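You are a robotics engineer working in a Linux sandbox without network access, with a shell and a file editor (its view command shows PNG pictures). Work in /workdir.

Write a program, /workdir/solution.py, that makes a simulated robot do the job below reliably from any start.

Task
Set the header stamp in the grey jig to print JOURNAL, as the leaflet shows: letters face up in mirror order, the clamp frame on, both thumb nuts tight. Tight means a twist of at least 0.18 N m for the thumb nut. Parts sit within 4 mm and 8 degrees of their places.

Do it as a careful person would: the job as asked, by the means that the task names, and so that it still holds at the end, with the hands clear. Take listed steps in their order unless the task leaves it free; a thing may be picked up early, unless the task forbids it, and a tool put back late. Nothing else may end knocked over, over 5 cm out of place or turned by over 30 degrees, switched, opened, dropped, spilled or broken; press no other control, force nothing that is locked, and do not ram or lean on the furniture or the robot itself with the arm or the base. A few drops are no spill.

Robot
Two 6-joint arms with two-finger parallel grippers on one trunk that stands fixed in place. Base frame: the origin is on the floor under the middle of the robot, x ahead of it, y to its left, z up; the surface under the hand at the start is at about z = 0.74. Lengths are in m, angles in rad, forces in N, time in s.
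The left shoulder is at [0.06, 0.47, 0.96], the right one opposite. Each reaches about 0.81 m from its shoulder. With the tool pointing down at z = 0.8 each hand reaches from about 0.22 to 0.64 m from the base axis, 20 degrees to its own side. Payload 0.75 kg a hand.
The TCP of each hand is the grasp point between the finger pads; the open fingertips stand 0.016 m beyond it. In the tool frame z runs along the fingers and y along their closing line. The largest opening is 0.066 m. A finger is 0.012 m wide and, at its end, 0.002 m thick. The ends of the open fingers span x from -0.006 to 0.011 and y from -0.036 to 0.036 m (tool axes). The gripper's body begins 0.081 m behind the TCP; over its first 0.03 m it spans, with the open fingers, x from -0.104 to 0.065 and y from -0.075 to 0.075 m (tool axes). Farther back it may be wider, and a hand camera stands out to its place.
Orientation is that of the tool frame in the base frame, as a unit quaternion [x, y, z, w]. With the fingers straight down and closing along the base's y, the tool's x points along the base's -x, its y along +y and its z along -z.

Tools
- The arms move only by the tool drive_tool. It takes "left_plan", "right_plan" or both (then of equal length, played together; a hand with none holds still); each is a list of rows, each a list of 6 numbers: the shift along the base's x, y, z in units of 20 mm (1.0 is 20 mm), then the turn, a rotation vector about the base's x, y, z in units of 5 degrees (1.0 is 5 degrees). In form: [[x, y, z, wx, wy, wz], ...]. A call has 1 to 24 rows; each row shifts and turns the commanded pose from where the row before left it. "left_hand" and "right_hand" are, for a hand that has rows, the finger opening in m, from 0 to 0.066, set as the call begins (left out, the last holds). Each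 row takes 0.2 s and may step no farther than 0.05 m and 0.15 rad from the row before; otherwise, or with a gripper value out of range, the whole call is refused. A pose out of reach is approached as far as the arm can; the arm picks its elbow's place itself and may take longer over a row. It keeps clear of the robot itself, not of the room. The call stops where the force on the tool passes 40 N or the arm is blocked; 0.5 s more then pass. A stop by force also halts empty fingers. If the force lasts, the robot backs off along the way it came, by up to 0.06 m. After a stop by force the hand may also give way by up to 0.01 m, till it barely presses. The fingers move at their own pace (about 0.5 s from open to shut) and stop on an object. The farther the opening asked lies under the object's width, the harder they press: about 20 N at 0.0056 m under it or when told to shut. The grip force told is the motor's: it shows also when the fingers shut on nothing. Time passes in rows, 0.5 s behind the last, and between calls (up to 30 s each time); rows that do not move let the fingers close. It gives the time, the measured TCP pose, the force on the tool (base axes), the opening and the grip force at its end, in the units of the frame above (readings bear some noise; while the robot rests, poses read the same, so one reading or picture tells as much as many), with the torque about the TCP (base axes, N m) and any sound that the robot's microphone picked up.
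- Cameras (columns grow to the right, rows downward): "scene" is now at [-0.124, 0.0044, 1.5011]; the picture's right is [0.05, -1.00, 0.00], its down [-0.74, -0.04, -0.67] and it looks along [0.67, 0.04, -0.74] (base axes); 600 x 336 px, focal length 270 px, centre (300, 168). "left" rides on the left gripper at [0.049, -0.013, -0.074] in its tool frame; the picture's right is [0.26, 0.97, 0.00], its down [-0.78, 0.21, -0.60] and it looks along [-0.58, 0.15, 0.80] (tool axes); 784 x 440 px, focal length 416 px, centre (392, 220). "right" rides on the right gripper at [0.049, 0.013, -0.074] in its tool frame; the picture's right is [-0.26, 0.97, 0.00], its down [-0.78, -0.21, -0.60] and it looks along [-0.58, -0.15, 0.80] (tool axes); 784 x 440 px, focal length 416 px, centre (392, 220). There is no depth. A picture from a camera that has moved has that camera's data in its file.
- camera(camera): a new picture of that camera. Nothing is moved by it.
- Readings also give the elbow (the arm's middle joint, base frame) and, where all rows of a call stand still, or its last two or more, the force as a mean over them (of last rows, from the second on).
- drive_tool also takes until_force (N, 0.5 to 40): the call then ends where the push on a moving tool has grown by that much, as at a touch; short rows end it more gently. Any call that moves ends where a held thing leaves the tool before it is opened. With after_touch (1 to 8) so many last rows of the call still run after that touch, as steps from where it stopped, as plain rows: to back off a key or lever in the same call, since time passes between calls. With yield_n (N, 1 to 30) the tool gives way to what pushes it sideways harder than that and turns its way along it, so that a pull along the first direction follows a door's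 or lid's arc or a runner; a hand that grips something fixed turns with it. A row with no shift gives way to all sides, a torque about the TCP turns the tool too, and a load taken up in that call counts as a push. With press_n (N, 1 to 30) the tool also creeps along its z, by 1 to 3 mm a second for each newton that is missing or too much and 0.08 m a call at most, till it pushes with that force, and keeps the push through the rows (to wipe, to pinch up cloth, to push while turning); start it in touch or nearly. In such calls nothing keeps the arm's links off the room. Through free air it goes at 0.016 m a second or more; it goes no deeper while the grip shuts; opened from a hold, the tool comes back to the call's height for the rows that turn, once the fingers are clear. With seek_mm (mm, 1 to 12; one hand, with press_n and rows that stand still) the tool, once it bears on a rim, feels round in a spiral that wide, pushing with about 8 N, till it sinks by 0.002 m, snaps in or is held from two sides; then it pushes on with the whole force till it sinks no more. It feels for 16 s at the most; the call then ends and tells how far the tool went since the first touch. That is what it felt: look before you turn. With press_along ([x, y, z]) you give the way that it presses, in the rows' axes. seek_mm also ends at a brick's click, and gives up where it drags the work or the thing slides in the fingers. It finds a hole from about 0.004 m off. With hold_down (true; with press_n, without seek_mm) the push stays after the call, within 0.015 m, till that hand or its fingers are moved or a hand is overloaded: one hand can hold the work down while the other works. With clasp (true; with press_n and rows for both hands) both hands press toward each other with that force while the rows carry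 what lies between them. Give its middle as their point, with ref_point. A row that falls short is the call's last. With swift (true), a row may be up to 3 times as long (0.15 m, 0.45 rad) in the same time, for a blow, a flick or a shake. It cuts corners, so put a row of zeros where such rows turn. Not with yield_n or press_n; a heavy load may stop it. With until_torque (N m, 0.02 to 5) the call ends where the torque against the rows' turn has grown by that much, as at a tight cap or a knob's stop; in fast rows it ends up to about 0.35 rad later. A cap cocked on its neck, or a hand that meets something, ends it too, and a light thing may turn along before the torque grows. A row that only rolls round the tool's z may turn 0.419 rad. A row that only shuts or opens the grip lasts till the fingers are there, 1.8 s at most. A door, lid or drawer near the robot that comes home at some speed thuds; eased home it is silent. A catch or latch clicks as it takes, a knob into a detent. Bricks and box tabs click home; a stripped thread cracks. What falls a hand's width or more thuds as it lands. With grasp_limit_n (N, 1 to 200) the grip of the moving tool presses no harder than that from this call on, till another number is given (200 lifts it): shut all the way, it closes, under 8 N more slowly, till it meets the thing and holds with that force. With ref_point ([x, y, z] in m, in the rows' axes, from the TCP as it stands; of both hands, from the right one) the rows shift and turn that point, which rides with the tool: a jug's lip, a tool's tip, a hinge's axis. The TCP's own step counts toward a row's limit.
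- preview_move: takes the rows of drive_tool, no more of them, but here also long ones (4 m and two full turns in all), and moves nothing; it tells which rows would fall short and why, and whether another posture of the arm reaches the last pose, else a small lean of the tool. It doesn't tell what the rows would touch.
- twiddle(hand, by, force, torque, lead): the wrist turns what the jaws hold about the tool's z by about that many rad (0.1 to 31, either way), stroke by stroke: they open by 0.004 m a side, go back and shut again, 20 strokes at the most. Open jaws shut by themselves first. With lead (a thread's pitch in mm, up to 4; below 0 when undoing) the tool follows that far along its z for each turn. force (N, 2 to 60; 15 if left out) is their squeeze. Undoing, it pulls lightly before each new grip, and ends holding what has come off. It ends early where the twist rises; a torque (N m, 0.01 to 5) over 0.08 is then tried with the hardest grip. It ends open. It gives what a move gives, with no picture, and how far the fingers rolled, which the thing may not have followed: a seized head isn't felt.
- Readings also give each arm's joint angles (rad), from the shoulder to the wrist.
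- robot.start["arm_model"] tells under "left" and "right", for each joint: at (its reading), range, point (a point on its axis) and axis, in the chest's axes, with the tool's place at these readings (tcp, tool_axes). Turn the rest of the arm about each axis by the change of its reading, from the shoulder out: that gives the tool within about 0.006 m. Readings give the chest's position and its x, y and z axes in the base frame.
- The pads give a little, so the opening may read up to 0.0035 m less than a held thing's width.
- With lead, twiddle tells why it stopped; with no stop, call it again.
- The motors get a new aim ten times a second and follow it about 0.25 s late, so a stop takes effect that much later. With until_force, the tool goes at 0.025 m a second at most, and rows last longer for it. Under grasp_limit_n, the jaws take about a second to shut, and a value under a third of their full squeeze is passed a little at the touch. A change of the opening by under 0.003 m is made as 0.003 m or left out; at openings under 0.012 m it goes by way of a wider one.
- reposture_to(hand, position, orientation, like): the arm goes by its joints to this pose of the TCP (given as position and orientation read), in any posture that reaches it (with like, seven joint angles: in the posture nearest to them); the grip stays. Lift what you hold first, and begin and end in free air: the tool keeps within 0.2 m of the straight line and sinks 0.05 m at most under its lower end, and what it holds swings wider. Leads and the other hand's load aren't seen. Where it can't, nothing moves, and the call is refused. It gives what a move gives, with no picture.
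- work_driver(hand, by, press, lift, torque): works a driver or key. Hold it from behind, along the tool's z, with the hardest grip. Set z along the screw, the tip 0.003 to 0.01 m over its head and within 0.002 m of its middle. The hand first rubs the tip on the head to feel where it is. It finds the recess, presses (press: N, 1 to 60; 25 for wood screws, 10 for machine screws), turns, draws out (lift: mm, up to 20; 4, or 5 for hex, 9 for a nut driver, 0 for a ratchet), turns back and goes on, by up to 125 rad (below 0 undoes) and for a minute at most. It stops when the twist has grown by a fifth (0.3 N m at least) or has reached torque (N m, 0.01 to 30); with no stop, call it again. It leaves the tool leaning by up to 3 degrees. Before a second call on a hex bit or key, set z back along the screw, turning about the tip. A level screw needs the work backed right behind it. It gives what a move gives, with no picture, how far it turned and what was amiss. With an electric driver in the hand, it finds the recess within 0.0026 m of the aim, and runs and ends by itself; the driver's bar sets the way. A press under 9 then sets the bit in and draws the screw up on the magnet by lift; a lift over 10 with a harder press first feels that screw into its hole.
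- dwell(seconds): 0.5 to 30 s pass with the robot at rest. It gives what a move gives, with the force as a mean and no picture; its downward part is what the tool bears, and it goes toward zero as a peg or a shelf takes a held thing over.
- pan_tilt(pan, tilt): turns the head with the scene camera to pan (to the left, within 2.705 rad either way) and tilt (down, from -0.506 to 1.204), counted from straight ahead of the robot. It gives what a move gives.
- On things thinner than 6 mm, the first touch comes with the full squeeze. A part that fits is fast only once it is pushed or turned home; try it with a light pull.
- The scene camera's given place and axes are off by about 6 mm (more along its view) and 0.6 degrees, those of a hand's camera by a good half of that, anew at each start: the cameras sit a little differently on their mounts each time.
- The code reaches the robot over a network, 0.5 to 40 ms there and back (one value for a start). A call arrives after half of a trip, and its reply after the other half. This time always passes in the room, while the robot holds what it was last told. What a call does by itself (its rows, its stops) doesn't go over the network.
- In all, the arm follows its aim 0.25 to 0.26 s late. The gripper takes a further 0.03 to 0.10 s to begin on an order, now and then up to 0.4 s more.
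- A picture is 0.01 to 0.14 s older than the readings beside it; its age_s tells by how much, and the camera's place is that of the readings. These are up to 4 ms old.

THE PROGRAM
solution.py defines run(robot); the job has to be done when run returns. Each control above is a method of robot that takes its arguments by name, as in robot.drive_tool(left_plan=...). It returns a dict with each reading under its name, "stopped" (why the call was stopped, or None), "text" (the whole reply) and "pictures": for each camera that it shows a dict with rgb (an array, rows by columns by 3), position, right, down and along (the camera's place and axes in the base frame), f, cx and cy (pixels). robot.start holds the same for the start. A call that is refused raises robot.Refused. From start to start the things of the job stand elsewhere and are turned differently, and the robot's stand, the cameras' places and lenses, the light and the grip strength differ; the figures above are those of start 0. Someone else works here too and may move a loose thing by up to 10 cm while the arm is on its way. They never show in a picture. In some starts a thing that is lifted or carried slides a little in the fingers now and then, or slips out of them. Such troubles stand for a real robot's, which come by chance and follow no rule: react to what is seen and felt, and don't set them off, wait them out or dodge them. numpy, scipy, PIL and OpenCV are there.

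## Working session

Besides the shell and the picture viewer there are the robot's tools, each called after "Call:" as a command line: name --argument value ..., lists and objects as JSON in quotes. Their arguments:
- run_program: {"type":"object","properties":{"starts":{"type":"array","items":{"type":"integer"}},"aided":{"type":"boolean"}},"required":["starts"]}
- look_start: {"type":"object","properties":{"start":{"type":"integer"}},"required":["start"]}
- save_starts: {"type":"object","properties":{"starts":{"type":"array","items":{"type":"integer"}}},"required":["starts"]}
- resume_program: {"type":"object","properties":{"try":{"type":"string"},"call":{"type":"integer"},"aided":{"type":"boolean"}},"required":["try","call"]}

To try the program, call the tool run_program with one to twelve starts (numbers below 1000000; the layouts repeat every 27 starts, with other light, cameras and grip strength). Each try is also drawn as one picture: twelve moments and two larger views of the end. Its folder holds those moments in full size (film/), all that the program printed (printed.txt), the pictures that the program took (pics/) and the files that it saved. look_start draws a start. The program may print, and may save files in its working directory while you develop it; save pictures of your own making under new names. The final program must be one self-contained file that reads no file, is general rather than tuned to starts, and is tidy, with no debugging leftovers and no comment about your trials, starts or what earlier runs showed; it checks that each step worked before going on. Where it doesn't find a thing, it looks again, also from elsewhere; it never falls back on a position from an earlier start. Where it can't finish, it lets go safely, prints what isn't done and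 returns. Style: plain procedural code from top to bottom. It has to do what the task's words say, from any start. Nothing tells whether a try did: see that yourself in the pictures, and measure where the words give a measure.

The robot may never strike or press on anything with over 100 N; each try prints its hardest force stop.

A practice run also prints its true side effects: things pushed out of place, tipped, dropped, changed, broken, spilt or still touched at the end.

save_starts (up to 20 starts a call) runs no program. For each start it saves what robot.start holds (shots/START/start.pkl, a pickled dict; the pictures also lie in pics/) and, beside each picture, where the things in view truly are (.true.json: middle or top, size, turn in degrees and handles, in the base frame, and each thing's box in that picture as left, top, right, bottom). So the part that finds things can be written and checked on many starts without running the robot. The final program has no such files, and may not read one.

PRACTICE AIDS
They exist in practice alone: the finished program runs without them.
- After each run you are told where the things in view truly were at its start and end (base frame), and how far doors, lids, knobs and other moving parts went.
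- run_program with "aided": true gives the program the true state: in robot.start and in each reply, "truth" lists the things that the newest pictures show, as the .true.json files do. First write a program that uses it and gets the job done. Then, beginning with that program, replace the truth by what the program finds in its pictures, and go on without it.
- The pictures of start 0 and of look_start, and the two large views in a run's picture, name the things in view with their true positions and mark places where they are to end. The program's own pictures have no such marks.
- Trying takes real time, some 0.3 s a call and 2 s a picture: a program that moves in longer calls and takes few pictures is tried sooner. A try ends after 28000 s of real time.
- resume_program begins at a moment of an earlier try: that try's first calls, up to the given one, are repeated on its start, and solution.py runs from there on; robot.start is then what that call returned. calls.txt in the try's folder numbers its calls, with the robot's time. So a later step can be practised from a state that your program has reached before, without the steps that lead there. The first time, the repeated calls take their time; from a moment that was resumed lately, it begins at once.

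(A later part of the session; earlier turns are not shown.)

```bash
cd /workdir/runs/008_start6; sed -n '121,520p' log.txt | grep -v "steer\|from \|stamp " | cut -c1-200 | head -130; tail -3 log.txt
```

```text
[159 457s]    line_up False -0.5 0.2 -32.1 0.4 0.4 0.3
[159 457s]  plan left left cost 3.6 final True w 20.0 tool in part [ 0.6  6.3 33.4] z [-0.02 -0.34 -0.94] x [ 0.  -0.9  0.3] to 472.1 -28.6 770.0 0.0 0.0 0.2
[160 459s]     travel left True [473. -20. 859.] miss -3.1 3.2 -16.6 0.9 0.7 -0.2 gap 18.9
[161 459s]   grip True score 0.68 alike 0.91 n 78 moved 0.1 -0.0 -0.3 -0.2 0.1 -0.1 gap 18.9 | truth-est [-6.6 -2.4  1.1] yaw -0.3 tilt 1
[172 469s]    line_up False -1.6 0.7 -20.5 0.0 0.0 0.3
[172 469s]  plan left left cost 3.5 final True w 20.0 tool in part [ 0.4  6.3 33.7] z [-0.02 -0.34 -0.94] x [ 0.  -0.9  0.3] to 472.1 -28.6 770.0 0.0 0.0 0.2
[173 472s]     travel left True [472. -20. 860.] miss 1.2 1.1 1.8 0.0 -0.3 0.1 gap 18.9
[174 472s]   grip True score 0.70 alike 0.90 n 78 moved -0.0 0.1 -0.0 0.1 -0.2 -0.0 gap 18.9 | truth-est [-6.6 -1.8  1.4] yaw -0.0 tilt 2
[188 484s]    line_up True 0.8 -0.0 2.0 -0.5 -0.8 -0.1
[193 488s]    fingers 35.0 -> 34.9 force 0.1
[194 491s]     travel left True [472. -20. 860.] miss 1.0 0.8 4.8 -0.3 -0.2 -0.1 gap 65.7
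[195 491s]   refind J True score 0.85 alike 0.90 n 98 moved -0.7 0.1 0.7 -0.2 -0.4 0.3 | truth-est [-7.1 -2.4 -0.8] yaw -0.4 tilt 0
[195 491s] DONE J True
[195 491s] PART O real 481s cpu 36s
[195 491s]  plan O right cost 3.1 final True w 20.0 tool in part [ 0.   0.2 35.6] z [-0.    0.26 -0.97] x [-0.   1.   0.3] to 472.0 -13.6 770.0 0.0 0.0 0.2
[198 506s]     travel left True [300. 400. 980.] miss -0.2 2.2 -10.3 0.5 -0.3 0.2 gap 65.7
[200 515s]     travel right True [ 476. -194.  831.] miss 0.6 -0.7 -0.4 0.0 -0.1 -0.5 gap 65.9
[201 515s]   refind O True score 0.80 alike 0.86 n 122 moved 0.0 0.8 0.9 -0.5 -0.0 0.1 | truth-est [-7.9 -2.   0. ] yaw -1.3 tilt 0
[201 515s]   noticed U 539.5 -170.5 743.6 -0.1 -0.0 7.5 | truth-est [-7.5 -2.5 -0.1] yaw -0.5 tilt 0
[213 528s]    line_up True 0.2 0.5 0.5 -0.5 0.4 0.1
[214 529s]    fingers 0 -> 18.9 force 29.7
[214 529s]  plan right right cost 10.4 final False w 20.0 tool in part [-1.5 -0.8 34. ] z [ 0.    0.26 -0.96] x [-0.   1.   0.3] to 365.0 -80.0 740.0 -0.0 -0.0 -150.0
[216 539s]     travel right True [366. -79. 798.] miss 1.9 -1.6 -0.4 -0.3 -0.3 -0.3 gap 18.9
[217 539s]   grip True score 0.62 alike 0.87 n 74 moved 0.3 0.2 1.2 -0.6 1.1 -0.4 gap 18.9 | truth-est [-6.7 -1.1 -1.1] yaw -0.9 tilt 0
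[220 542s]    line_up True -0.6 0.9 0.6 0.4 0.1 -0.0
[223 544s]    fingers 35.0 -> 34.9 force 0.1
[224 546s]     travel right True [366. -79. 798.] miss -1.1 -1.0 -2.4 -0.3 -0.1 -0.0 gap 65.9
[225 546s]   refind O True score 0.80 alike 0.92 n 121 moved 0.9 0.3 -0.8 0.5 0.2 0.3 | truth-est [-7.4 -1.9 -0.1] yaw -0.3 tilt 0
[225 546s]  plan O right cost 3.1 final True w 20.0 tool in part [ 0.   0.2 35.6] z [-0.    0.26 -0.97] x [-0.   1.   0.3] to 472.0 -13.6 770.0 0.0 0.0 0.2
[226 549s]     travel right True [360. -67. 831.] miss 1.2 0.1 1.7 0.1 0.1 -0.2 gap 65.9
[227 549s]   refind O True score 0.85 alike 0.91 n 127 moved -0.1 0.8 -0.1 0.5 -0.0 -0.1 | truth-est [-7.3 -2.5  0.1] yaw -0.2 tilt 0
[235 557s]    line_up True -0.8 -1.1 -1.6 0.1 -0.1 0.0
[236 558s]    fingers 0 -> 18.9 force 30.0
[236 558s]  plan right right cost 10.4 final False w 20.0 tool in part [-1.7 -0.9 37.1] z [ 0.    0.26 -0.97] x [0.  1.  0.3] to 365.0 -80.0 740.0 -0.0 -0.0 -150.0
[237 561s]     travel right True [366. -78. 801.] miss 0.4 -1.6 -1.5 -0.2 0.1 -0.1 gap 18.9
[238 561s]   grip True score 0.58 alike 0.86 n 82 moved 0.4 0.2 0.8 -0.8 1.1 0.0 gap 18.9 | truth-est [-6.4 -1.1 -0.8] yaw -0.1 tilt 1
[241 564s]    line_up True 0.8 0.5 -0.8 -0.3 -0.0 0.1
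[244 566s]    fingers 35.0 -> 34.9 force 0.0
[245 569s]     travel right True [366. -78. 801.] miss -1.7 0.7 0.7 0.2 -0.1 0.1 gap 65.7
[246 569s]   refind O True score 0.75 alike 0.93 n 121 moved 0.7 1.0 -0.1 0.3 0.1 -0.2 | truth-est [-6.9 -2.6 -0.2] yaw -0.0 tilt 0
[246 569s]  plan O right cost 3.1 final True w 20.0 tool in part [ 0.   0.2 35.6] z [-0.    0.26 -0.97] x [-0.   1.   0.3] to 472.2 -13.6 770.0 0.0 0.0 0.2
[247 572s]     travel right True [359. -67. 831.] miss 1.7 -2.6 -1.5 -0.3 0.2 -0.5 gap 65.7
[248 572s]   refind O True score 0.86 alike 0.91 n 86 moved 0.2 -0.0 -0.1 0.2 -0.2 -0.0 | truth-est [-7.  -2.6 -0. ] yaw -0.0 tilt 0
[264 586s]    line_up True 0.4 1.8 0.8 0.2 0.0 0.1
[265 587s]    fingers 0 -> 18.9 force 30.1
[265 587s]  plan right right cost 2.3 final True w 20.0 tool in part [ 1.   1.5 34.7] z [ 0.    0.26 -0.97] x [0.  1.  0.3] to 472.2 -13.6 770.0 0.0 0.0 0.2
[267 598s]     travel right True [473. -10. 861.] miss -1.2 -0.3 -2.0 0.0 -0.1 -0.3 gap 18.9
[268 598s]   grip True score 0.66 alike 0.87 n 54 moved 0.3 -0.5 -0.0 -0.2 1.5 0.1 gap 18.9 | truth-est [-7.1 -2.7 -0.4] yaw 0.4 tilt 0
[272 602s]    line_up False -1.6 -3.3 -20.5 0.1 -0.2 0.0
[272 602s]  plan right right cost 2.3 final True w 20.0 tool in part [-0.2  1.9 34.7] z [ 0.03  0.26 -0.96] x [-0.   1.   0.3] to 472.2 -13.6 770.0 0.0 0.0 0.2
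[273 604s]     travel right True [472.  -9. 861.] miss 1.0 1.3 4.4 0.2 -0.2 0.2 gap 18.9
[274 604s]   grip True score 0.76 alike 0.87 n 55 moved 0.0 -0.1 -0.7 0.4 -0.1 -0.1 gap 18.9 | truth-est [-7.2 -2.4  0.6] yaw 0.0 tilt 2
[281 610s]    line_up True -0.2 0.1 -1.2 -0.1 0.5 0.2
[286 614s]    fingers 35.0 -> 34.9 force 0.0
[287 616s]     travel right True [472.  -9. 861.] miss 1.0 -1.0 -0.5 0.0 -0.1 -0.2 gap 65.9
[288 616s]   refind O True score 0.81 alike 0.83 n 128 moved 0.5 0.2 0.1 -0.6 0.4 0.5 | truth-est [-6.7 -2.8 -0.6] yaw -0.8 tilt 0
[288 616s] DONE O True
[288 616s] PART U real 619s cpu 45s
[288 616s]  plan U right cost 4.5 final True w 20.0 tool in part [ 0.   1.2 35.6] z [-0.    0.26 -0.97] x [-0.   1.   0.3] to 472.2 3.9 770.0 0.0 0.0 0.2
[289 622s]     travel right True [ 541. -183.  831.] miss -1.5 2.3 -0.3 0.0 0.3 -0.0 gap 65.9
[290 622s]   refind U True score 0.94 alike 0.84 n 94 moved -0.2 -0.4 0.2 -0.1 -0.0 -0.0 | truth-est [-7.2 -2.2 -0.2] yaw -0.4 tilt 0
[298 629s]    line_up True 0.0 1.4 -0.1 0.1 0.5 -0.2
[299 630s]    fingers 0 -> 18.9 force 29.8
[299 630s]  plan right right cost 9.9 final False w 20.0 tool in part [-0.7 -0.2 34.2] z [ 0.    0.26 -0.97] x [-0.   1.   0.3] to 365.0 -5.0 740.0 0.0 0.0 0.0
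[301 637s]     travel right True [364.  -5. 798.] miss 1.7 -1.9 -0.6 -0.6 0.2 -0.2 gap 18.9
[302 637s]   grip True score 0.78 alike 0.90 n 75 moved -0.3 0.1 -0.3 0.1 -0.9 0.0 gap 18.9 | truth-est [-6.8 -2.2  0.3] yaw -0.2 tilt 1
[305 640s]    line_up True -0.3 0.7 0.2 0.9 -0.5 0.2
[308 643s]    fingers 35.0 -> 34.9 force 0.1
[309 645s]     travel right True [364.  -5. 798.] miss -3.0 -2.5 -5.3 -0.7 0.4 0.1 gap 65.9
[310 645s]   refind U True score 0.83 alike 0.88 n 140 moved -0.0 0.1 -0.0 0.6 -0.5 -0.3 | truth-est [-7.6 -1.8  0.2] yaw 0.3 tilt 0
[310 645s]  plan U left cost 2.6 final True w 20.0 tool in part [-0.   6.8 35.6] z [ 0.   -0.26 -0.97] x [-0.   1.  -0.3] to 472.2 3.9 770.0 0.0 0.0 0.2
[313 659s]     travel right True [ 300. -400.  980.] miss 1.0 -0.1 -0.1 0.1 0.7 0.2 gap 65.9
[315 670s]     travel left True [364.  18. 831.] miss -0.7 1.4 -2.5 -0.2 0.1 0.1 gap 65.7
[316 670s]   refind U True score 0.90 alike 0.77 n 133 moved 0.2 -0.4 -1.0 0.3 0.1 0.2 | truth-est [-7.9 -1.3  1.2] yaw 0.1 tilt 0
[324 677s]    line_up True 0.3 -0.7 0.8 -0.2 -0.4 0.3
[325 678s]    fingers 0 -> 18.9 force 30.1
[325 678s]  plan left left cost 1.3 final True w 20.0 tool in part [ 0.  7. 35.] z [-0.01 -0.26 -0.97] x [ 0.   1.  -0.3] to 472.2 3.9 770.0 0.0 0.0 0.2
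[327 685s]     travel left True [472.  13. 861.] miss -2.3 2.1 -2.7 0.1 0.2 -0.3 gap 18.9
[328 685s]   grip True score 0.80 alike 0.78 n 82 moved -0.2 -0.6 -0.3 0.2 0.3 0.1 gap 18.9 | truth-est [-7.5 -1.7  0.1] yaw -0.7 tilt 0
[335 691s]    line_up True -0.2 0.4 -0.1 0.0 0.1 0.1
[340 695s]    fingers 35.0 -> 34.9 force 0.0
[341 697s]     travel left True [472.  13. 861.] miss -0.7 2.0 -0.3 0.2 0.5 -0.2 gap 65.9
[342 697s]   refind U True score 0.68 alike 0.61 n 128 moved -0.8 0.4 0.6 -0.2 -0.3 -1.0 | truth-est [-7.6 -1.8 -0.5] yaw -0.4 tilt 0
[342 697s] DONE U True
[342 697s] PART R real 715s cpu 49s
[342 697s]  plan R right cost 9.2 final False w 20.0 tool in part [-0.  0. 36.] z [ 0. -0. -1.] x [-0.  1. -0.] to 365.0 -5.0 740.0 0.0 0.0 0.0
[345 713s]     travel left True [300. 400. 980.] miss 0.0 1.0 -1.2 0.3 0.8 0.1 gap 65.9
[347 721s]     travel right True [ 479. -228.  830.] miss -1.1 -0.0 -2.0 0.0 0.0 -0.5 gap 65.9
[348 721s]   refind R True score 0.84 alike 0.84 n 135 moved 1.0 -1.2 0.6 -0.0 -0.0 -0.8 | truth-est [-8.2 -2.   0.2] yaw -0.6 tilt 0
[352 725s]    line_up True 0.2 0.3 -0.0 -0.2 -0.0 0.2
[353 726s]    fingers 0 -> 18.9 force 30.0
[353 726s]  plan right right cost 9.2 final False w 20.0 tool in part [-0.1 -0.5 35.6] z [ 0.  0. -1.] x [-0.  1.  0.] to 365.0 -5.0 740.0 0.0 0.0 0.0
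[355 735s]     travel right True [365.  -6. 800.] miss 2.3 -1.7 -1.0 -0.1 0.1 -0.3 gap 18.9
[356 735s]   grip True score 0.78 alike 0.80 n 76 moved -0.2 0.0 -0.6 0.3 -0.2 0.5 gap 18.9 | truth-est [-6.5 -1.6  1.1] yaw -0.8 tilt 0
[359 738s]    line_up True -0.1 0.9 -0.4 0.5 -0.3 0.0
[362 740s]    fingers 35.0 -> 34.9 force 0.1
[363 742s]     travel right True [365.  -6. 800.] miss -1.1 -1.8 -4.3 -0.5 0.2 0.1 gap 65.9
[364 742s]   refind R True score 0.83 alike 0.88 n 132 moved -0.1 0.2 -0.1 0.5 -0.4 -0.0 | truth-est [-6.2 -2.   1.3] yaw 0.1 tilt 0
[364 742s]  plan R left cost 2.2 final True w 20.0 tool in part [-0.   3.9 35.8] z [ 0.   -0.17 -0.98] x [-0.   1.  -0.2] to 472.1 19.9 770.0 0.0 0.0 0.2
[367 758s]     travel right True [ 300. -400.  980.] miss 0.4 0.0 -1.2 -0.0 0.4 -0.1 gap 65.9
[370 769s]     travel left True [365.  11. 831.] miss -0.7 0.9 -2.0 -0.2 0.2 -0.1 gap 65.9
[371 769s]   refind R True score 0.86 alike 0.85 n 122 moved 0.7 0.2 -0.3 0.2 -0.1 0.2 | truth-est [-6.9 -2.1  1.6] yaw -0.2 tilt 0
[379 776s]    line_up True 1.2 -0.9 1.9 0.2 0.2 0.5
[380 777s]    fingers 0 -> 18.9 force 30.3
[380 777s]  plan left left cost 1.7 final True w 20.0 tool in part [-0.4  4.3 33.8] z [ 0.   -0.18 -0.98] x [ 0.   1.  -0.2] to 472.1 19.9 770.0 0.0 0.0 0.2
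[381 783s]     travel left True [472.  27. 860.] miss -0.6 -1.6 -1.9 -0.3 0.0 -0.3 gap 18.9
[382 783s]   grip True score 0.81 alike 0.79 n 73 moved -0.2 -1.1 0.5 0.1 0.2 0.2 gap 18.9 | truth-est [-7.6 -2.   0.1] yaw -0.7 tilt 0
[407 805s]    line_up False -1.1 1.5 -19.8 0.1 -0.1 -0.0
[407 805s]  plan left left cost 1.7 final True w 20.0 tool in part [-0.3  5.4 33.2] z [ 0.01 -0.18 -0.98] x [ 0.   1.  -0.2] to 472.1 19.9 770.0 0.0 0.0 0.2
[408 810s]     travel left True [472.  28. 859.] miss -0.0 -0.4 1.4 -0.1 -0.3 0.1 gap 18.9
[409 810s]   grip True score 0.82 alike 0.80 n 73 moved -0.0 0.0 0.0 0.1 0.1 -0.1 gap 18.9 | truth-est [-7.  -1.9  0.9] yaw -1.1 tilt 0
[413 813s]    line_up False -1.2 -0.4 -21.0 0.1 0.2 -0.3
[413 813s]  plan left left cost 1.7 final True w 20.0 tool in part [-0.3  5.5 33.2] z [ 0.01 -0.18 -0.98] x [ 0.   1.  -0.2] to 472.1 19.9 770.0 0.0 0.0 0.2
[414 816s]     travel left True [472.  28. 859.] miss 0.8 0.3 2.9 -0.3 -0.1 0.0 gap 18.9
[415 816s]   grip True score 0.78 alike 0.79 n 73 moved -0.2 0.2 0.3 -0.3 0.2 -0.0 gap 18.9 | truth-est [-7.1 -2.5  0. ] yaw -0.2 tilt 0
[422 822s]    line_up True -0.3 0.8 2.0 -0.2 -0.3 0.1
[424 823s]  plan left left cost 1.6 final True w 20.0 tool in part [-0.2  5.1 32.9] z [ 0.01 -0.18 -0.98] x [ 0.   1.  -0.2] to 472.1 19.9 770.0 0.0 0.0 0.2
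[425 826s]     travel left True [472.  28. 859.] miss 0.7 0.5 7.1 -0.1 -0.2 0.1 gap 18.9
[426 826s]   grip True score 0.78 alike 0.80 n 73 moved 0.0 -0.0 -0.1 0.1 -0.0 -0.1 gap 18.9 | truth-est [-7.3 -1.9  0.7] yaw -0.0 tilt 0
[437 836s]    line_up False -2.1 0.9 -20.9 0.3 0.0 -0.2
[437 836s]  plan left left cost 1.6 final True w 20.0 tool in part [-0.3  5.2 32.9] z [ 0.01 -0.18 -0.98] x [ 0.   1.  -0.2] to 472.1 19.9 770.0 0.0 0.0 0.2
[438 839s]     travel left True [472.  28. 859.] miss -1.6 -0.6 1.9 -0.1 0.0 -0.1 gap 18.9
[439 839s]   grip True score 0.80 alike 0.80 n 73 moved 0.2 -0.1 -0.2 0.2 -0.2 -0.0 gap 18.9 | truth-est [-6.8 -1.9  0.6] yaw -0.3 tilt 1
[444 843s]    line_up False -1.7 0.7 -10.7 0.1 0.2 -0.1
[444 843s]  plan left left cost 1.7 final True w 20.0 tool in part [-0.4  5.4 33.1] z [ 0.01 -0.18 -0.98] x [ 0.   1.  -0.2] to 472.1 19.9 770.0 0.0 0.0 0.2
[445 846s]     travel left True [472.  28. 859.] miss 0.4 -1.5 7.5 -0.3 -0.6 0.1 gap 18.9
[446 846s]   grip True score 0.79 alike 0.80 n 73 moved 0.0 -0.0 0.1 -0.0 -0.1 -0.0 gap 18.9 | truth-est [-7.5 -2.1  1. ] yaw -0.1 tilt 0
[448 848s]    line_up False -0.4 -0.3 -34.5 0.2 0.4 -0.1
[449 850s]     travel left True [472.  26. 848.] miss 2.1 -0.1 4.4 -0.1 0.1 0.0 gap 65.9
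[450 855s]     travel left True [383.  27. 942.] miss -0.9 -1.0 0.6 -0.0 0.1 0.1 gap 65.9
[523 1092s] DONE R False
[525 1100s]     travel right True [ 300. -400.  980.] miss -0.1 -1.7 -0.5 -0.4 0.2 -0.0 gap 65.9
[525 1100s] END real 1106s cpu 65s
```

View /workdir/runs/008_start6/film.png

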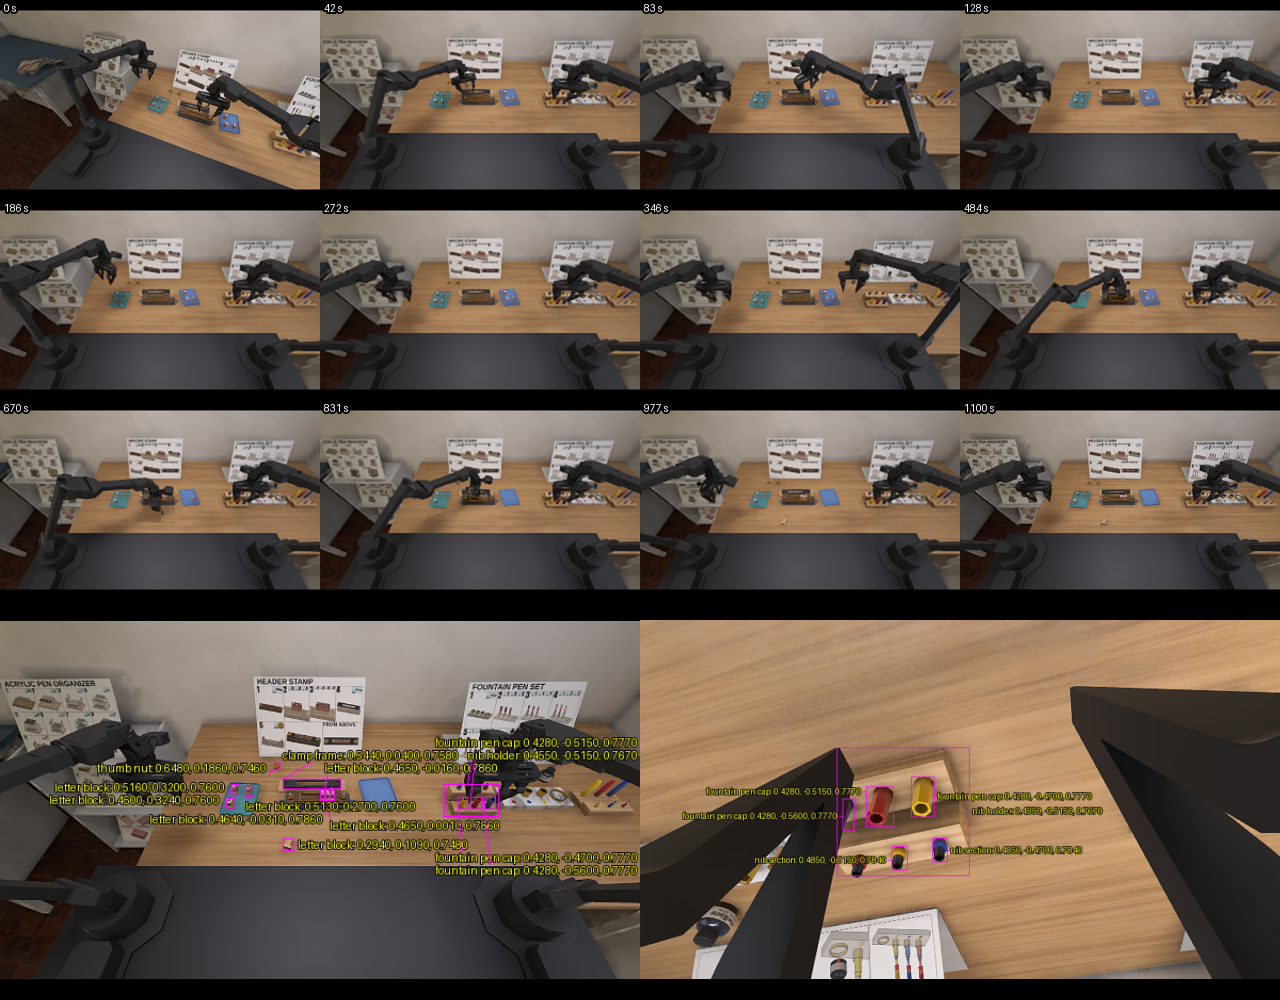

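```bash
cd /workdir; sed -n '137,143p' runs/008_start6/calls.txt | cut -c1-260; python3 - <<'EOF'
import pickle,numpy as np
np.set_printoptions(precision=1,suppress=True,linewidth=220)
L=pickle.load(open('runs/007_start15/log.pkl','rb'))
for h in ('left','right'):
  E=[e for e in L if e['h']==h]
  for tag,j in (('j1',1),('j2',2),('j4',4),('j0',0)):
    S=[e for e in E if e['tag']==tag];q=np.array([e['q'] for e in S])*1e3;c=np.array([e['c'] for e in S])*1e3
    print(h,tag,'dc',np.diff(c[:,j]).round().astype(int).tolist());print('   dq',np.diff(q[:,j]));
    if j==1: print('   dq2',np.diff(q[:,2]));print('   dq4',np.diff(q[:,4]))
EOF
```

```text
137 436.7 s drive_tool
138 437.4 s drive_tool
139 438.1 s drive_tool
140 439.0 s drive_tool
141 439.7 s drive_tool
142 440.4 s drive_tool
143 441.1 s drive_tool
left j1 dc [3, 3, 3, 3, 3, 3, 3, 3, 3, 3, 3, 3, 3, 3, 3, -3, -3, -3, -3, -3, -3, -3, -3, -3, -3, -3, -3, -3, -3, -3, -3, -3, -3, -3, -3, -3, -3, 3, 3, 3, 3, 3, 3, 3, 3, 3, 3, 3, 3, 3, 3, 3, 3, 3, 3, 3, 3]
   dq [ 0.  0.  0.  0.  0.  0.  0.  0.  1.  2.  4.  0.  7.  1.  0.  0.  0.  0.  0.  0.  0.  0.  0.  0.  0. -8.  0.  0. -6.  0. -1. -7. -4.  0. -7. -1. -2.  0.  0.  0.  0.  0.  0.  0.  0.  0.  3.  4.  1.  9.  2.  0.  0.  7.
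  0.  2.  1.]
   dq2 [ 4.  7.  0.  0.  0.  0.  0.  0.  0.  0.  0.  0.  0.  0.  0.  0.  0.  0.  0.  0.  0.  0.  0.  0.  0.  0.  0.  0.  0.  0. -2.  0.  2. -2.  0.  0.  0.  0.  0.  0.  0.  0.  0.  0.  2.  2.  0.  0.  0.  0.  0.  0.  0.  0.
  0.  0.  0.]
   dq4 [-5. -3.  0.  0.  0.  0.  0.  0. -2.  3.  0. -1.  3.  0. -3.  0.  0.  3.  0.  0.  0. -2.  0.  0.  2. -5.  3.  6. -4.  0.  0. -2.  0.  4. -2.  0.  0.  0. -2. -1.  0.  0.  0.  0.  0. -4.  7.  0. -3.  7.  0. -4. -3.  1.
  0.  0. -1.]
left j2 dc [3, 3, 3, 3, 3, 3, 3, 3, 3, 3, 3, 3, 3, -3, -3, -3, -3, -3, -3, -3, -3, -3, -3, -3, -3, -3, -3]
   dq [ 0.  1.  2.  5.  2.  2.  5.  5.  2.  5.  2.  3.  4.  0.  0. -2. -2. -3. -5. -4.  0. -2. -3. -3.  0. -6. -7.]
left j4 dc [2, 2, 2, 2, 2, 2, 2, 2, 2, 2, 2, -2, -2, -2, -2, -2, -2, -2, -2, -2, -2, -2, -2]
   dq [ 0.  0.  0.  1.  2.  0.  0.  5.  0.  0.  0.  0.  0.  0.  0.  0.  0.  0. -5.  0.  0.  0. -5.]
left j0 dc [1, 1, 1, 1, 1, 1, 1, 1, 1, 1, 1, -1, -1, -1, -1, -1, -1, -1, -1, -1, -1, -1, -1]
   dq [ 0.  0.  0.  0.  0.  2.  0.  2.  1.  0.  0.  0.  0.  0.  0.  0.  0.  0.  0.  0.  0. -1.  0.]
right j1 dc [3, 3, 3, 3, 3, 3, 3, 3, 3, 3, 3, 3, 3, 3, 3, -3, -3, -3, -3, -3, -3, -3, -3, -3, -3, -3, -3, -3, -3, -3, -3, -3, -3, -3, -3, -3, -3, 3, 3, 3, 3, 3, 3, 3, 3, 3, 3, 3, 3, 3, 3, 3, 3, 3, 3, 3, 3]
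   dq [ -2.   0.   0.   0.   0.   0.   0.   0.   0.   2.   0.   5.   4.   1.   5.   0.   0.   0.   0.   0.   0.   0.   0.   0.  -1.  -2.  -2.  -1.  -4.   0.  -9.   0.  -1. -11.   0.   0.  -2.  -3.   0.   0.   0.  -2.   0.
   0.   0.   0.   0.   4.   3.   2.   7.   0.   2.   1.   2.   7.   2.]
   dq2 [ 1. 11.  0.  0.  0. -2. -2.  0.  0.  0.  0.  0.  0.  0.  0.  0.  0. -1.  0.  0.  0.  0.  0.  0. -2.  0.  2. -2.  0.  0.  0.  0.  0.  3.  0. -1.  0.  1.  0.  0.  0.  0.  0.  0.  4. -2.  0.  0.  0.  0. -2.  0.  0.  0.
  2.  0.  0.]
   dq4 [-4. -8.  3.  0. -2.  9. -2.  0. -3.  2.  0.  0.  0.  0.  0.  1.  2.  0.  4. -4.  4. -4.  0.  0.  5. -5. -3.  5. -4.  0.  0.  0.  4. -5.  0.  5.  0. -4. -5.  2.  2. -4.  4.  0. -7.  5.  0.  0.  2.  0.  1. -1. -2.  0.
 -4.  2.  0.]
right j2 dc [3, 3, 3, 3, 3, 3, 3, 3, 3, 3, 3, 3, 3, -3, -3, -3, -3, -3, -3, -3, -3, -3, -3, -3, -3, -3, -3]
   dq [ 7.  0.  0.  4.  0.  0.  3.  0.  2.  5.  4.  0.  5.  0.  0. -5. -2. -4. -3.  0. -5.  1. -1. -2. -7. -7. -4.]
right j4 dc [2, 2, 2, 2, 2, 2, 2, 2, 2, 2, 2, -2, -2, -2, -2, -2, -2, -2, -2, -2, -2, -2, -2]
   dq [ 0.  0.  0.  2.  0. 12.  0.  2. -2.  0.  9.  5. -5.  0.  0. -6.  0.  0. -5.  0.  0. -9.  0.]
right j0 dc [1, 1, 1, 1, 1, 1, 1, 1, 1, 1, 1, -1, -1, -1, -1, -1, -1, -1, -1, -1, -1, -1, -1]
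   dq [ 0.  0.  0.  0.  1.  2.  2.  0.  0.  1.  0.  0.  0.  0.  0.  0.  0.  0.  0.  0. -1.  0. -2.]
```

```bash
cd /workdir && ls && wc -l src/*.py dev/*.py && cat build.py && cat src/a_geom.py src/b_kin.py src/b_shapes.py
```

```text
build.py
dev
pics
runs
shots
solution.py
src
start0
v
   59 src/a_geom.py
   96 src/b_kin.py
  123 src/b_shapes.py
  223 src/c_vision.py
  122 src/d_arms.py
  171 src/e_plan.py
  228 src/f_find.py
  171 src/g_job.py
   32 dev/ba.py
   30 dev/base.py
   23 dev/cal.py
   26 dev/e1.py
   37 dev/e2.py
   62 dev/e3.py
   41 dev/e4.py
   95 dev/hooks.py
   23 dev/kin0.py
    2 dev/load.py
   18 dev/mont.py
   18 dev/plot.py
   34 dev/shapes0.py
   18 dev/vis.py
 1652 total
import sys,glob,base64,re
s=''.join(open(f).read() for f in sorted(glob.glob('src/*.py')))
a=sys.argv[1:]
if a:
    s+=open('dev/hooks.py').read()
    if len(a)>1:
        s+=f"\nSTATE={base64.b64encode(open(a[1],'rb').read())!r}\nCALL={re.findall(r'[0-9]+',a[1])[-1]}\n"+open(a[2]).read()
compile(s,'solution.py','exec');open('solution.py','w').write(s);print(len(s.split('\n')),'lines')
from types import SimpleNamespace as Bag

import cv2
import numpy as np
from scipy.spatial import cKDTree
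from scipy.spatial.transform import Rotation

TABLE = 740.0
X, Y, Z = np.eye(3)


# ---------------------------------------------------------------- poses (4 x 4, in mm)

def pose(p=(0, 0, 0), R=None):
    T = np.eye(4)
    T[:3, 3] = p
    if R is not None:
        T[:3, :3] = R
    return T


def turn(axis, degrees):
    return Rotation.from_rotvec(np.radians(degrees) * np.asarray(axis, float)).as_matrix()


def inv(T):
    return pose(-T[:3, :3].T @ T[:3, 3], T[:3, :3].T)


def carry(T, points):
    return np.asarray(points, float) @ T[:3, :3].T + T[:3, 3]


def moved(T, step):
    """T shifted by step[:3] and turned about its own origin by step[3:], both in outer axes."""
    step = np.r_[step, np.zeros(6 - len(step))]
    return pose(T[:3, 3] + step[:3], Rotation.from_rotvec(step[3:]).as_matrix() @ T[:3, :3])


def between(A, B):
    """The step that takes pose A to pose B."""
    return np.r_[B[:3, 3] - A[:3, 3], Rotation.from_matrix(B[:3, :3] @ A[:3, :3].T).as_rotvec()]


def norm(v):
    return np.linalg.norm(v, axis=-1)


def yaw_of(T):
    return np.degrees(np.arctan2(T[1, 0] - T[0, 1], T[0, 0] + T[1, 1]))


def lean_of(T):
    return np.degrees(np.arccos(np.clip(T[2, 2], -1, 1)))


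def spread(shift, lean, yaw=None):
    """Covariance of a pose step from its deviations in mm and degrees."""
    return np.diag(np.r_[np.ones(3) * shift, np.radians([lean, lean, lean if yaw is None else yaw])] ** 2)


# ---------------------------------------------------------------- the arm's geometry

SHOULDER_SIDE = {"left": 1, "right": -1}
UPPER_ARM, FOREARM, HAND = np.array([60.0, 0, 300]), 300.0, 199.7
BENT = np.arctan2(UPPER_ARM[0], UPPER_ARM[2])


def about(axis, angle):
    c, s = np.cos(angle), np.sin(angle)
    return np.array([[c, 0, s], [0, 1, 0], [-s, 0, c]] if axis == "y" else [[c, -s, 0], [s, c, 0], [0, 0, 1]])


def links(shoulder, q):
    """The tool's pose, and a point on each joint's axis and that axis."""
    waist = about("z", q[0])
    fore = waist @ about("y", q[1] + q[2])
    rolled = fore @ about("z", q[3])
    hand = rolled @ about("y", q[4])
    elbow = shoulder + waist @ about("y", q[1]) @ UPPER_ARM
    wrist = elbow + FOREARM * fore[:, 2]
    tool = pose(wrist + HAND * hand[:, 2], hand @ about("z", q[5]))
    return (tool, np.array([shoulder, shoulder, elbow, wrist, wrist, wrist]),
            np.array([Z, waist[:, 1], waist[:, 1], fore[:, 2], rolled[:, 1], hand[:, 2]]))


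def forward(shoulder, q):
    return links(shoulder, q)[0]


def joints(shoulder, T):
    """The joint angles for one or many tool poses, elbow up; the arm is nearly stretched where a pose is too far."""
    w = T[..., :3, 3] - HAND * T[..., :3, 2] - shoulder
    upper = norm(UPPER_ARM)
    elbow = np.arccos(np.clip((norm(w) ** 2 - upper ** 2 - FOREARM ** 2) / (2 * upper * FOREARM), -1, 0.985))
    pitch = np.arctan2(norm(w[..., :2]), w[..., 2]) - np.arctan2(FOREARM * np.sin(elbow), upper + FOREARM * np.cos(elbow))
    waist = np.arctan2(w[..., 1], w[..., 0])
    (cw, cf), (sw, sf) = np.cos([waist, pitch + elbow]), np.sin([waist, pitch + elbow])
    fore = np.moveaxis(np.array([[cw * cf, sw * cf, -sf], [-sw, cw, 0 * cw], [cw * sf, sw * sf, cf]]), (0, 1), (-2, -1))
    M = fore @ T[..., :3, :3]
    return np.stack([waist, pitch - BENT, elbow + BENT, np.arctan2(M[..., 1, 2], M[..., 0, 2]),
                     np.arccos(np.clip(M[..., 2, 2], -1, 1)), np.arctan2(M[..., 2, 1], -M[..., 2, 0])], -1)


# ---------------------------------------------------------------- where the hands truly are
# An arm's errors: six joint offsets, the shift of its base, and the step of its camera on the hand.

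ERROR_DOUBT = np.r_[0.02, 0.008, 0.008, 0.045, 0.045, 0.045, 6, 4, 3, 2.5, 2.5, 2.5, 0.005, 0.005, 0.005]
STAMP_DOUBT = np.r_[25, 25, 0.1]


def true_tool(arm, q):
    return forward(arm.shoulder + arm.errors[6:9], q + arm.errors[:6])


def read_joints(arm, T):
    """The joint readings at which the tool truly stands at pose T."""
    return joints(arm.shoulder + arm.errors[6:9], T) - arm.errors[:6]


def true_camera(arm, q):
    return true_tool(arm, q) @ moved(arm.mount, arm.errors[9:])


def stamp_steps(world, arm, q):
    """How each unknown moves the stamp's pose against the pose at which this arm's camera sees it."""
    tool, points, axes = links(arm.shoulder + arm.errors[6:9], q + arm.errors[:6])
    hand, eye, middle = tool[:3, :3].T, true_camera(arm, q)[:3, 3], world.stamp.pose[:3, 3]
    steps, first = np.zeros((33, 6)), 0 if arm.name == "left" else 15
    steps[first:first + 15] = -np.block([[np.cross(axes, middle - points), axes], [np.eye(3), 0 * hand],
                                         [hand, 0 * hand], [np.cross(hand, middle - eye), hand]])
    steps[30:] = np.eye(6)[[0, 1, 5]]
    return steps.T


def calibrate(world):
    """Fits both arms' errors and the stamp's place to all sightings of the stamp."""
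    prior = np.diag(np.r_[ERROR_DOUBT, ERROR_DOUBT, STAMP_DOUBT] ** -2.0)
    left, right = world.arms
    for _ in range(5):
        values = np.r_[left.errors, right.errors, between(world.stamp.first, world.stamp.pose)[[0, 1, 5]]]
        known, pull = prior.copy(), -prior @ values
        for sight in world.sights:
            J = stamp_steps(world, sight.arm, sight.q)
            miss = between(world.stamp.pose, true_camera(sight.arm, sight.q) @ sight.pose)
            weight = sight.known / (1 + sight.misfit / 20)
            known += J.T @ weight @ J
            pull += J.T @ weight @ miss
        world.doubt = np.linalg.inv(known)
        step = world.doubt @ pull
        left.errors, right.errors = left.errors + step[:15], right.errors + step[15:30]
        world.stamp.pose = moved(world.stamp.pose, [step[30], step[31], 0, 0, 0, step[32]])
        for sight in world.sights:
            miss = between(world.stamp.pose, true_camera(sight.arm, sight.q) @ sight.pose)
            sight.misfit = miss @ sight.known @ miss


# ---------------------------------------------------------------- the parts' shapes (origin: middle of the underside)

INK = 5
WOOD, RED = (195, 150, 100), (175, 42, 42)
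BRASS, GREY = ((165, 125, 40), (115, 70, 18)), ((75, 80, 90), (55, 58, 62))
WALNUT, STEEL = ((105, 72, 58), (70, 45, 32)), ((185, 185, 190), (165, 165, 168))
BLACK, BEECH = ((52, 55, 63), (38, 39, 42)), ((170, 135, 95), (125, 95, 62))
WHITE, SHADE = ((205, 200, 195), (170, 160, 150)), ((45, 25, 12), (45, 25, 12))
SIDES = (-1, 1)
FLOOR, RIM, POCKET_END, STUD_Y, STUD_TOP, FRAME_TOP = 30.0, 38.0, 56.9, 92.1, 58.0, 46.0
WORD = "JOURNAL"
WIDTH = {"J": 12.0, "O": 17.9, "U": 16.4, "R": 15.9, "N": 16.8, "A": 17.5, "L": 13.8}
ROUND = np.c_[np.cos(np.arange(20) * np.pi / 10), np.sin(np.arange(20) * np.pi / 10)]
GLYPHS = {  # anticlockwise outlines, clockwise holes; x is the letter's up
    "J": [[(7.9, 0), (7.9, 4.4), (-3.6, 4.4), (-5.3, 4), (-6.7, 2.8), (-7.6, 0.6), (-7.9, -1.5), (-7.8, -3.6), (-5.5, -4.3),
           (-5.5, -2), (-5.1, -0.7), (-3.9, 0)]],
    "O": [ROUND * (8.05, 7.55), ROUND * (4.8, -4.4)],
    "U": [[(8, 6.8), (-2, 6.8), (-4.3, 6.3), (-6.3, 4.9), (-7.6, 2.7), (-8.1, 0), (-7.6, -2.7), (-6.3, -4.9), (-4.3, -6.3),
           (-2, -6.8), (8, -6.8), (8, -3.5), (-2.2, -3.5), (-3.7, -2.9), (-4.6, -1.5), (-4.85, 0), (-4.6, 1.5), (-3.7, 2.9),
           (-2.2, 3.5), (8, 3.5)]],
    "R": [[(8, -6.55), (8, -2), (7.7, 0), (6.7, 1.8), (5, 2.9), (3, 3.2), (1.1, 2.8), (-0.7, 1.5), (-8, 6.55), (-8, 2.75),
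           (-3, -0.6), (-1.7, -2.3), (-1.7, -2.95), (-8, -2.95), (-8, -6.55)],
          [(4.9, -2.95), (1.6, -2.95), (2.1, -0.5), (3.4, -0.1), (4.6, -1.1)]],
    "N": [[(8, 7), (-8, 7), (-8, 4.35), (2.1, -3.9), (-8, -3.9), (-8, -7), (8, -7), (8, -4.35), (-2.1, 3.9), (8, 3.9)]],
    "A": [[(8, 1), (-8, 7.3), (-8, 4.15), (-3.7, 2.45), (-3.7, -2.45), (-8, -4.15), (-8, -7.3), (8, -1)],
          [(2.5, 0), (-0.5, -1.15), (-0.5, 1.15)]],
    "L": [[(8, -5.55), (8, -1.9), (-4.9, -1.9), (-4.9, 5.5), (-8, 5.5), (-8, -5.55)]],
}


def box(x, y, z, paint):
    ends = np.array([x if np.ndim(x) else (-x, x), y if np.ndim(y) else (-y, y), z], float)
    return ends.min(1), ends.max(1), 0, paint


def post(y, radius, z, paint):
    return np.array([-radius, y - radius, z[0]], float), np.array([radius, y + radius, z[1]], float), radius, paint


def line(a, b, n):
    a, b = np.array(a, float), np.array(b, float)
    return a + (np.arange(n) + 0.5)[:, None] / n * (b - a), np.tile((b - a) / norm(b - a), (n, 1))


def rect(x, y, z, nx, ny):
    return [line((-x, s * y, z), (x, s * y, z), nx) for s in SIDES] + [line((s * x, -y, z), (s * x, y, z), ny) for s in SIDES]


def uprights(x, y, z, n):
    return [line((a * x, b * y, z[0]), (a * x, b * y, z[1]), n) for a in SIDES for b in SIDES]


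def ring(y, radius, z, n):
    a = np.arange(n) * 2 * np.pi / n
    return np.c_[radius * np.cos(a), y + radius * np.sin(a), z + 0 * a], np.c_[-np.sin(a), np.cos(a), 0 * a]


def assembled(solids, edges, prints=()):
    """An edge is its points and tangents, and maybe the one side from which it shows."""
    return Bag(solids=solids, prints=prints, points=np.vstack([e[0] for e in edges]), tangents=np.vstack([e[1] for e in edges]),
               facing=np.vstack([e[2] if len(e) > 2 else 0 * e[1] for e in edges]))


def inked(outlines):
    ink = np.zeros((20 * INK, 20 * INK), np.uint8)
    cv2.fillPoly(ink, [np.round(16 * INK * (np.array(o) + 10)).astype(np.int32) for o in outlines], 1, shift=4)
    return ink


def stamp_shape():
    solids = [box(31.55, 115.6, (0, 18), GREY), box(22.3, 106.3, (18, FLOOR), WALNUT), box(12, 138, (0, 3.6), GREY)]
    edges = (rect(19.5, 61.9, RIM, 16, 40) + rect(19.5, 61.9, FLOOR, 12, 30) + uprights(19.5, 61.9, (FLOOR, RIM), 3)
             + rect(14.45, POCKET_END, FLOOR, 12, 30) + rect(14.45, POCKET_END, 36.55, 8, 20) + rect(15.6, 58.05, RIM, 8, 20)
             + rect(31.55, 115.6, 18, 14, 40) + rect(12, 138, 3.6, 7, 0))
    for s in SIDES:
        for x, y, top in ((14.45, POCKET_END, 36.55), (15.6, 58.05, RIM)):
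            solids += [box((s * x, s * 19.5), 61.9, (FLOOR, top), BRASS), box(19.5, (s * y, s * 61.9), (FLOOR, top), BRASS)]
        solids += [post(s * STUD_Y, 11, (FLOOR, RIM), BRASS), post(s * STUD_Y, 3, (RIM, STUD_TOP - 1), STEEL),
                   post(s * 128.4, 4.5, (3.6, 6.5), STEEL)]
        edges += [ring(s * STUD_Y, 11, RIM, 28), ring(s * STUD_Y, 11, FLOOR, 28), ring(s * STUD_Y, 2, STUD_TOP, 10),
                  ring(s * 128.4, 4.5, 6.5, 12)] + [line((a * 12, s * 117, 3.6), (a * 12, s * 137, 3.6), 6) for a in SIDES]
    return assembled(solids, edges)


def frame_shape():
    solids, edges = [], uprights(19.9, 106, (0.2, 7.7), 3)
    for z in (0.2, 7.7):
        edges += rect(19.9, 106, z, 14, 50) + rect(10.95, 57.85, z, 8, 30)
    for s in SIDES:
        solids += [box((s * 10.95, s * 19.9), 106, (0.2, 7.7), BLACK), box(19.9, (s * 57.85, s * 106), (0.2, 7.7), BLACK)]
        edges += [ring(s * STUD_Y, 3.7, 7.7, 14)]
    return assembled(solids, edges)


def letter_shape(letter):
    half = WIDTH[letter] / 2
    solids = [box(14, half, (0, 7.5), BEECH), box(10, half, (7.5, 30.5), BEECH), box(9.75, half - 0.2, (30.5, 31), WHITE)]
    edges = (rect(14, half, 0, 10, 6) + rect(14, half, 7.5, 0, 6) + uprights(14, half, (0, 7.5), 3)
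             + uprights(9.95, half, (7.5, 30.5), 8) + rect(9.75, half - 0.2, 31, 12, 10)
             + [line((a * 10, b * half, 7.5), (a * 14, b * half, 7.5), 2) for a in SIDES for b in SIDES])
    for outline in map(np.array, GLYPHS[letter]):
        for a, b in zip(outline, np.roll(outline, -1, 0)):
            for z, side in ((31, 1), (33, -1)):
                points, tangents = line((*a, z), (*b, z), max(1, int(norm(b - a) / 1.3)))
                edges.append((points, tangents, side * np.cross(tangents, Z)))
    ink = inked(GLYPHS[letter])
    return assembled(solids, edges, [(33, ink, RED), (32, ink, (110, 25, 25))])


def nut_shape():
    return assembled([post(0, 12.6, (4, 13), BRASS), post(0, 7, (0, 4), BRASS)],
                     [ring(0, 12.6, 13, 72), ring(0, 12.6, 4, 48), ring(0, 3.2, 13, 36)],
                     [(13.05, inked([3.2 * ROUND]), SHADE[0])])


STAMP, FRAME, NUT = stamp_shape(), frame_shape(), nut_shape()
LETTERS = {letter: letter_shape(letter) for letter in WORD}
FINGER_PARTS = [np.array([[x, y, z] for x, y, z in ((5, 0, 16.5), (-5, 0, 16.5), (5, 2, 16.5), (-5, 2, 16.5), (21, 0, -45),
                                                    (-18, 0, -45), (21, 21, -45), (-18, 21, -45))], float),
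                np.array([[x, y, z] for y in (0, 26) for x, z in ((20, -43), (25.5, -48), (28, -55), (27, -62), (-10, -62),
                                                                   (-10, -45))], float)]
```

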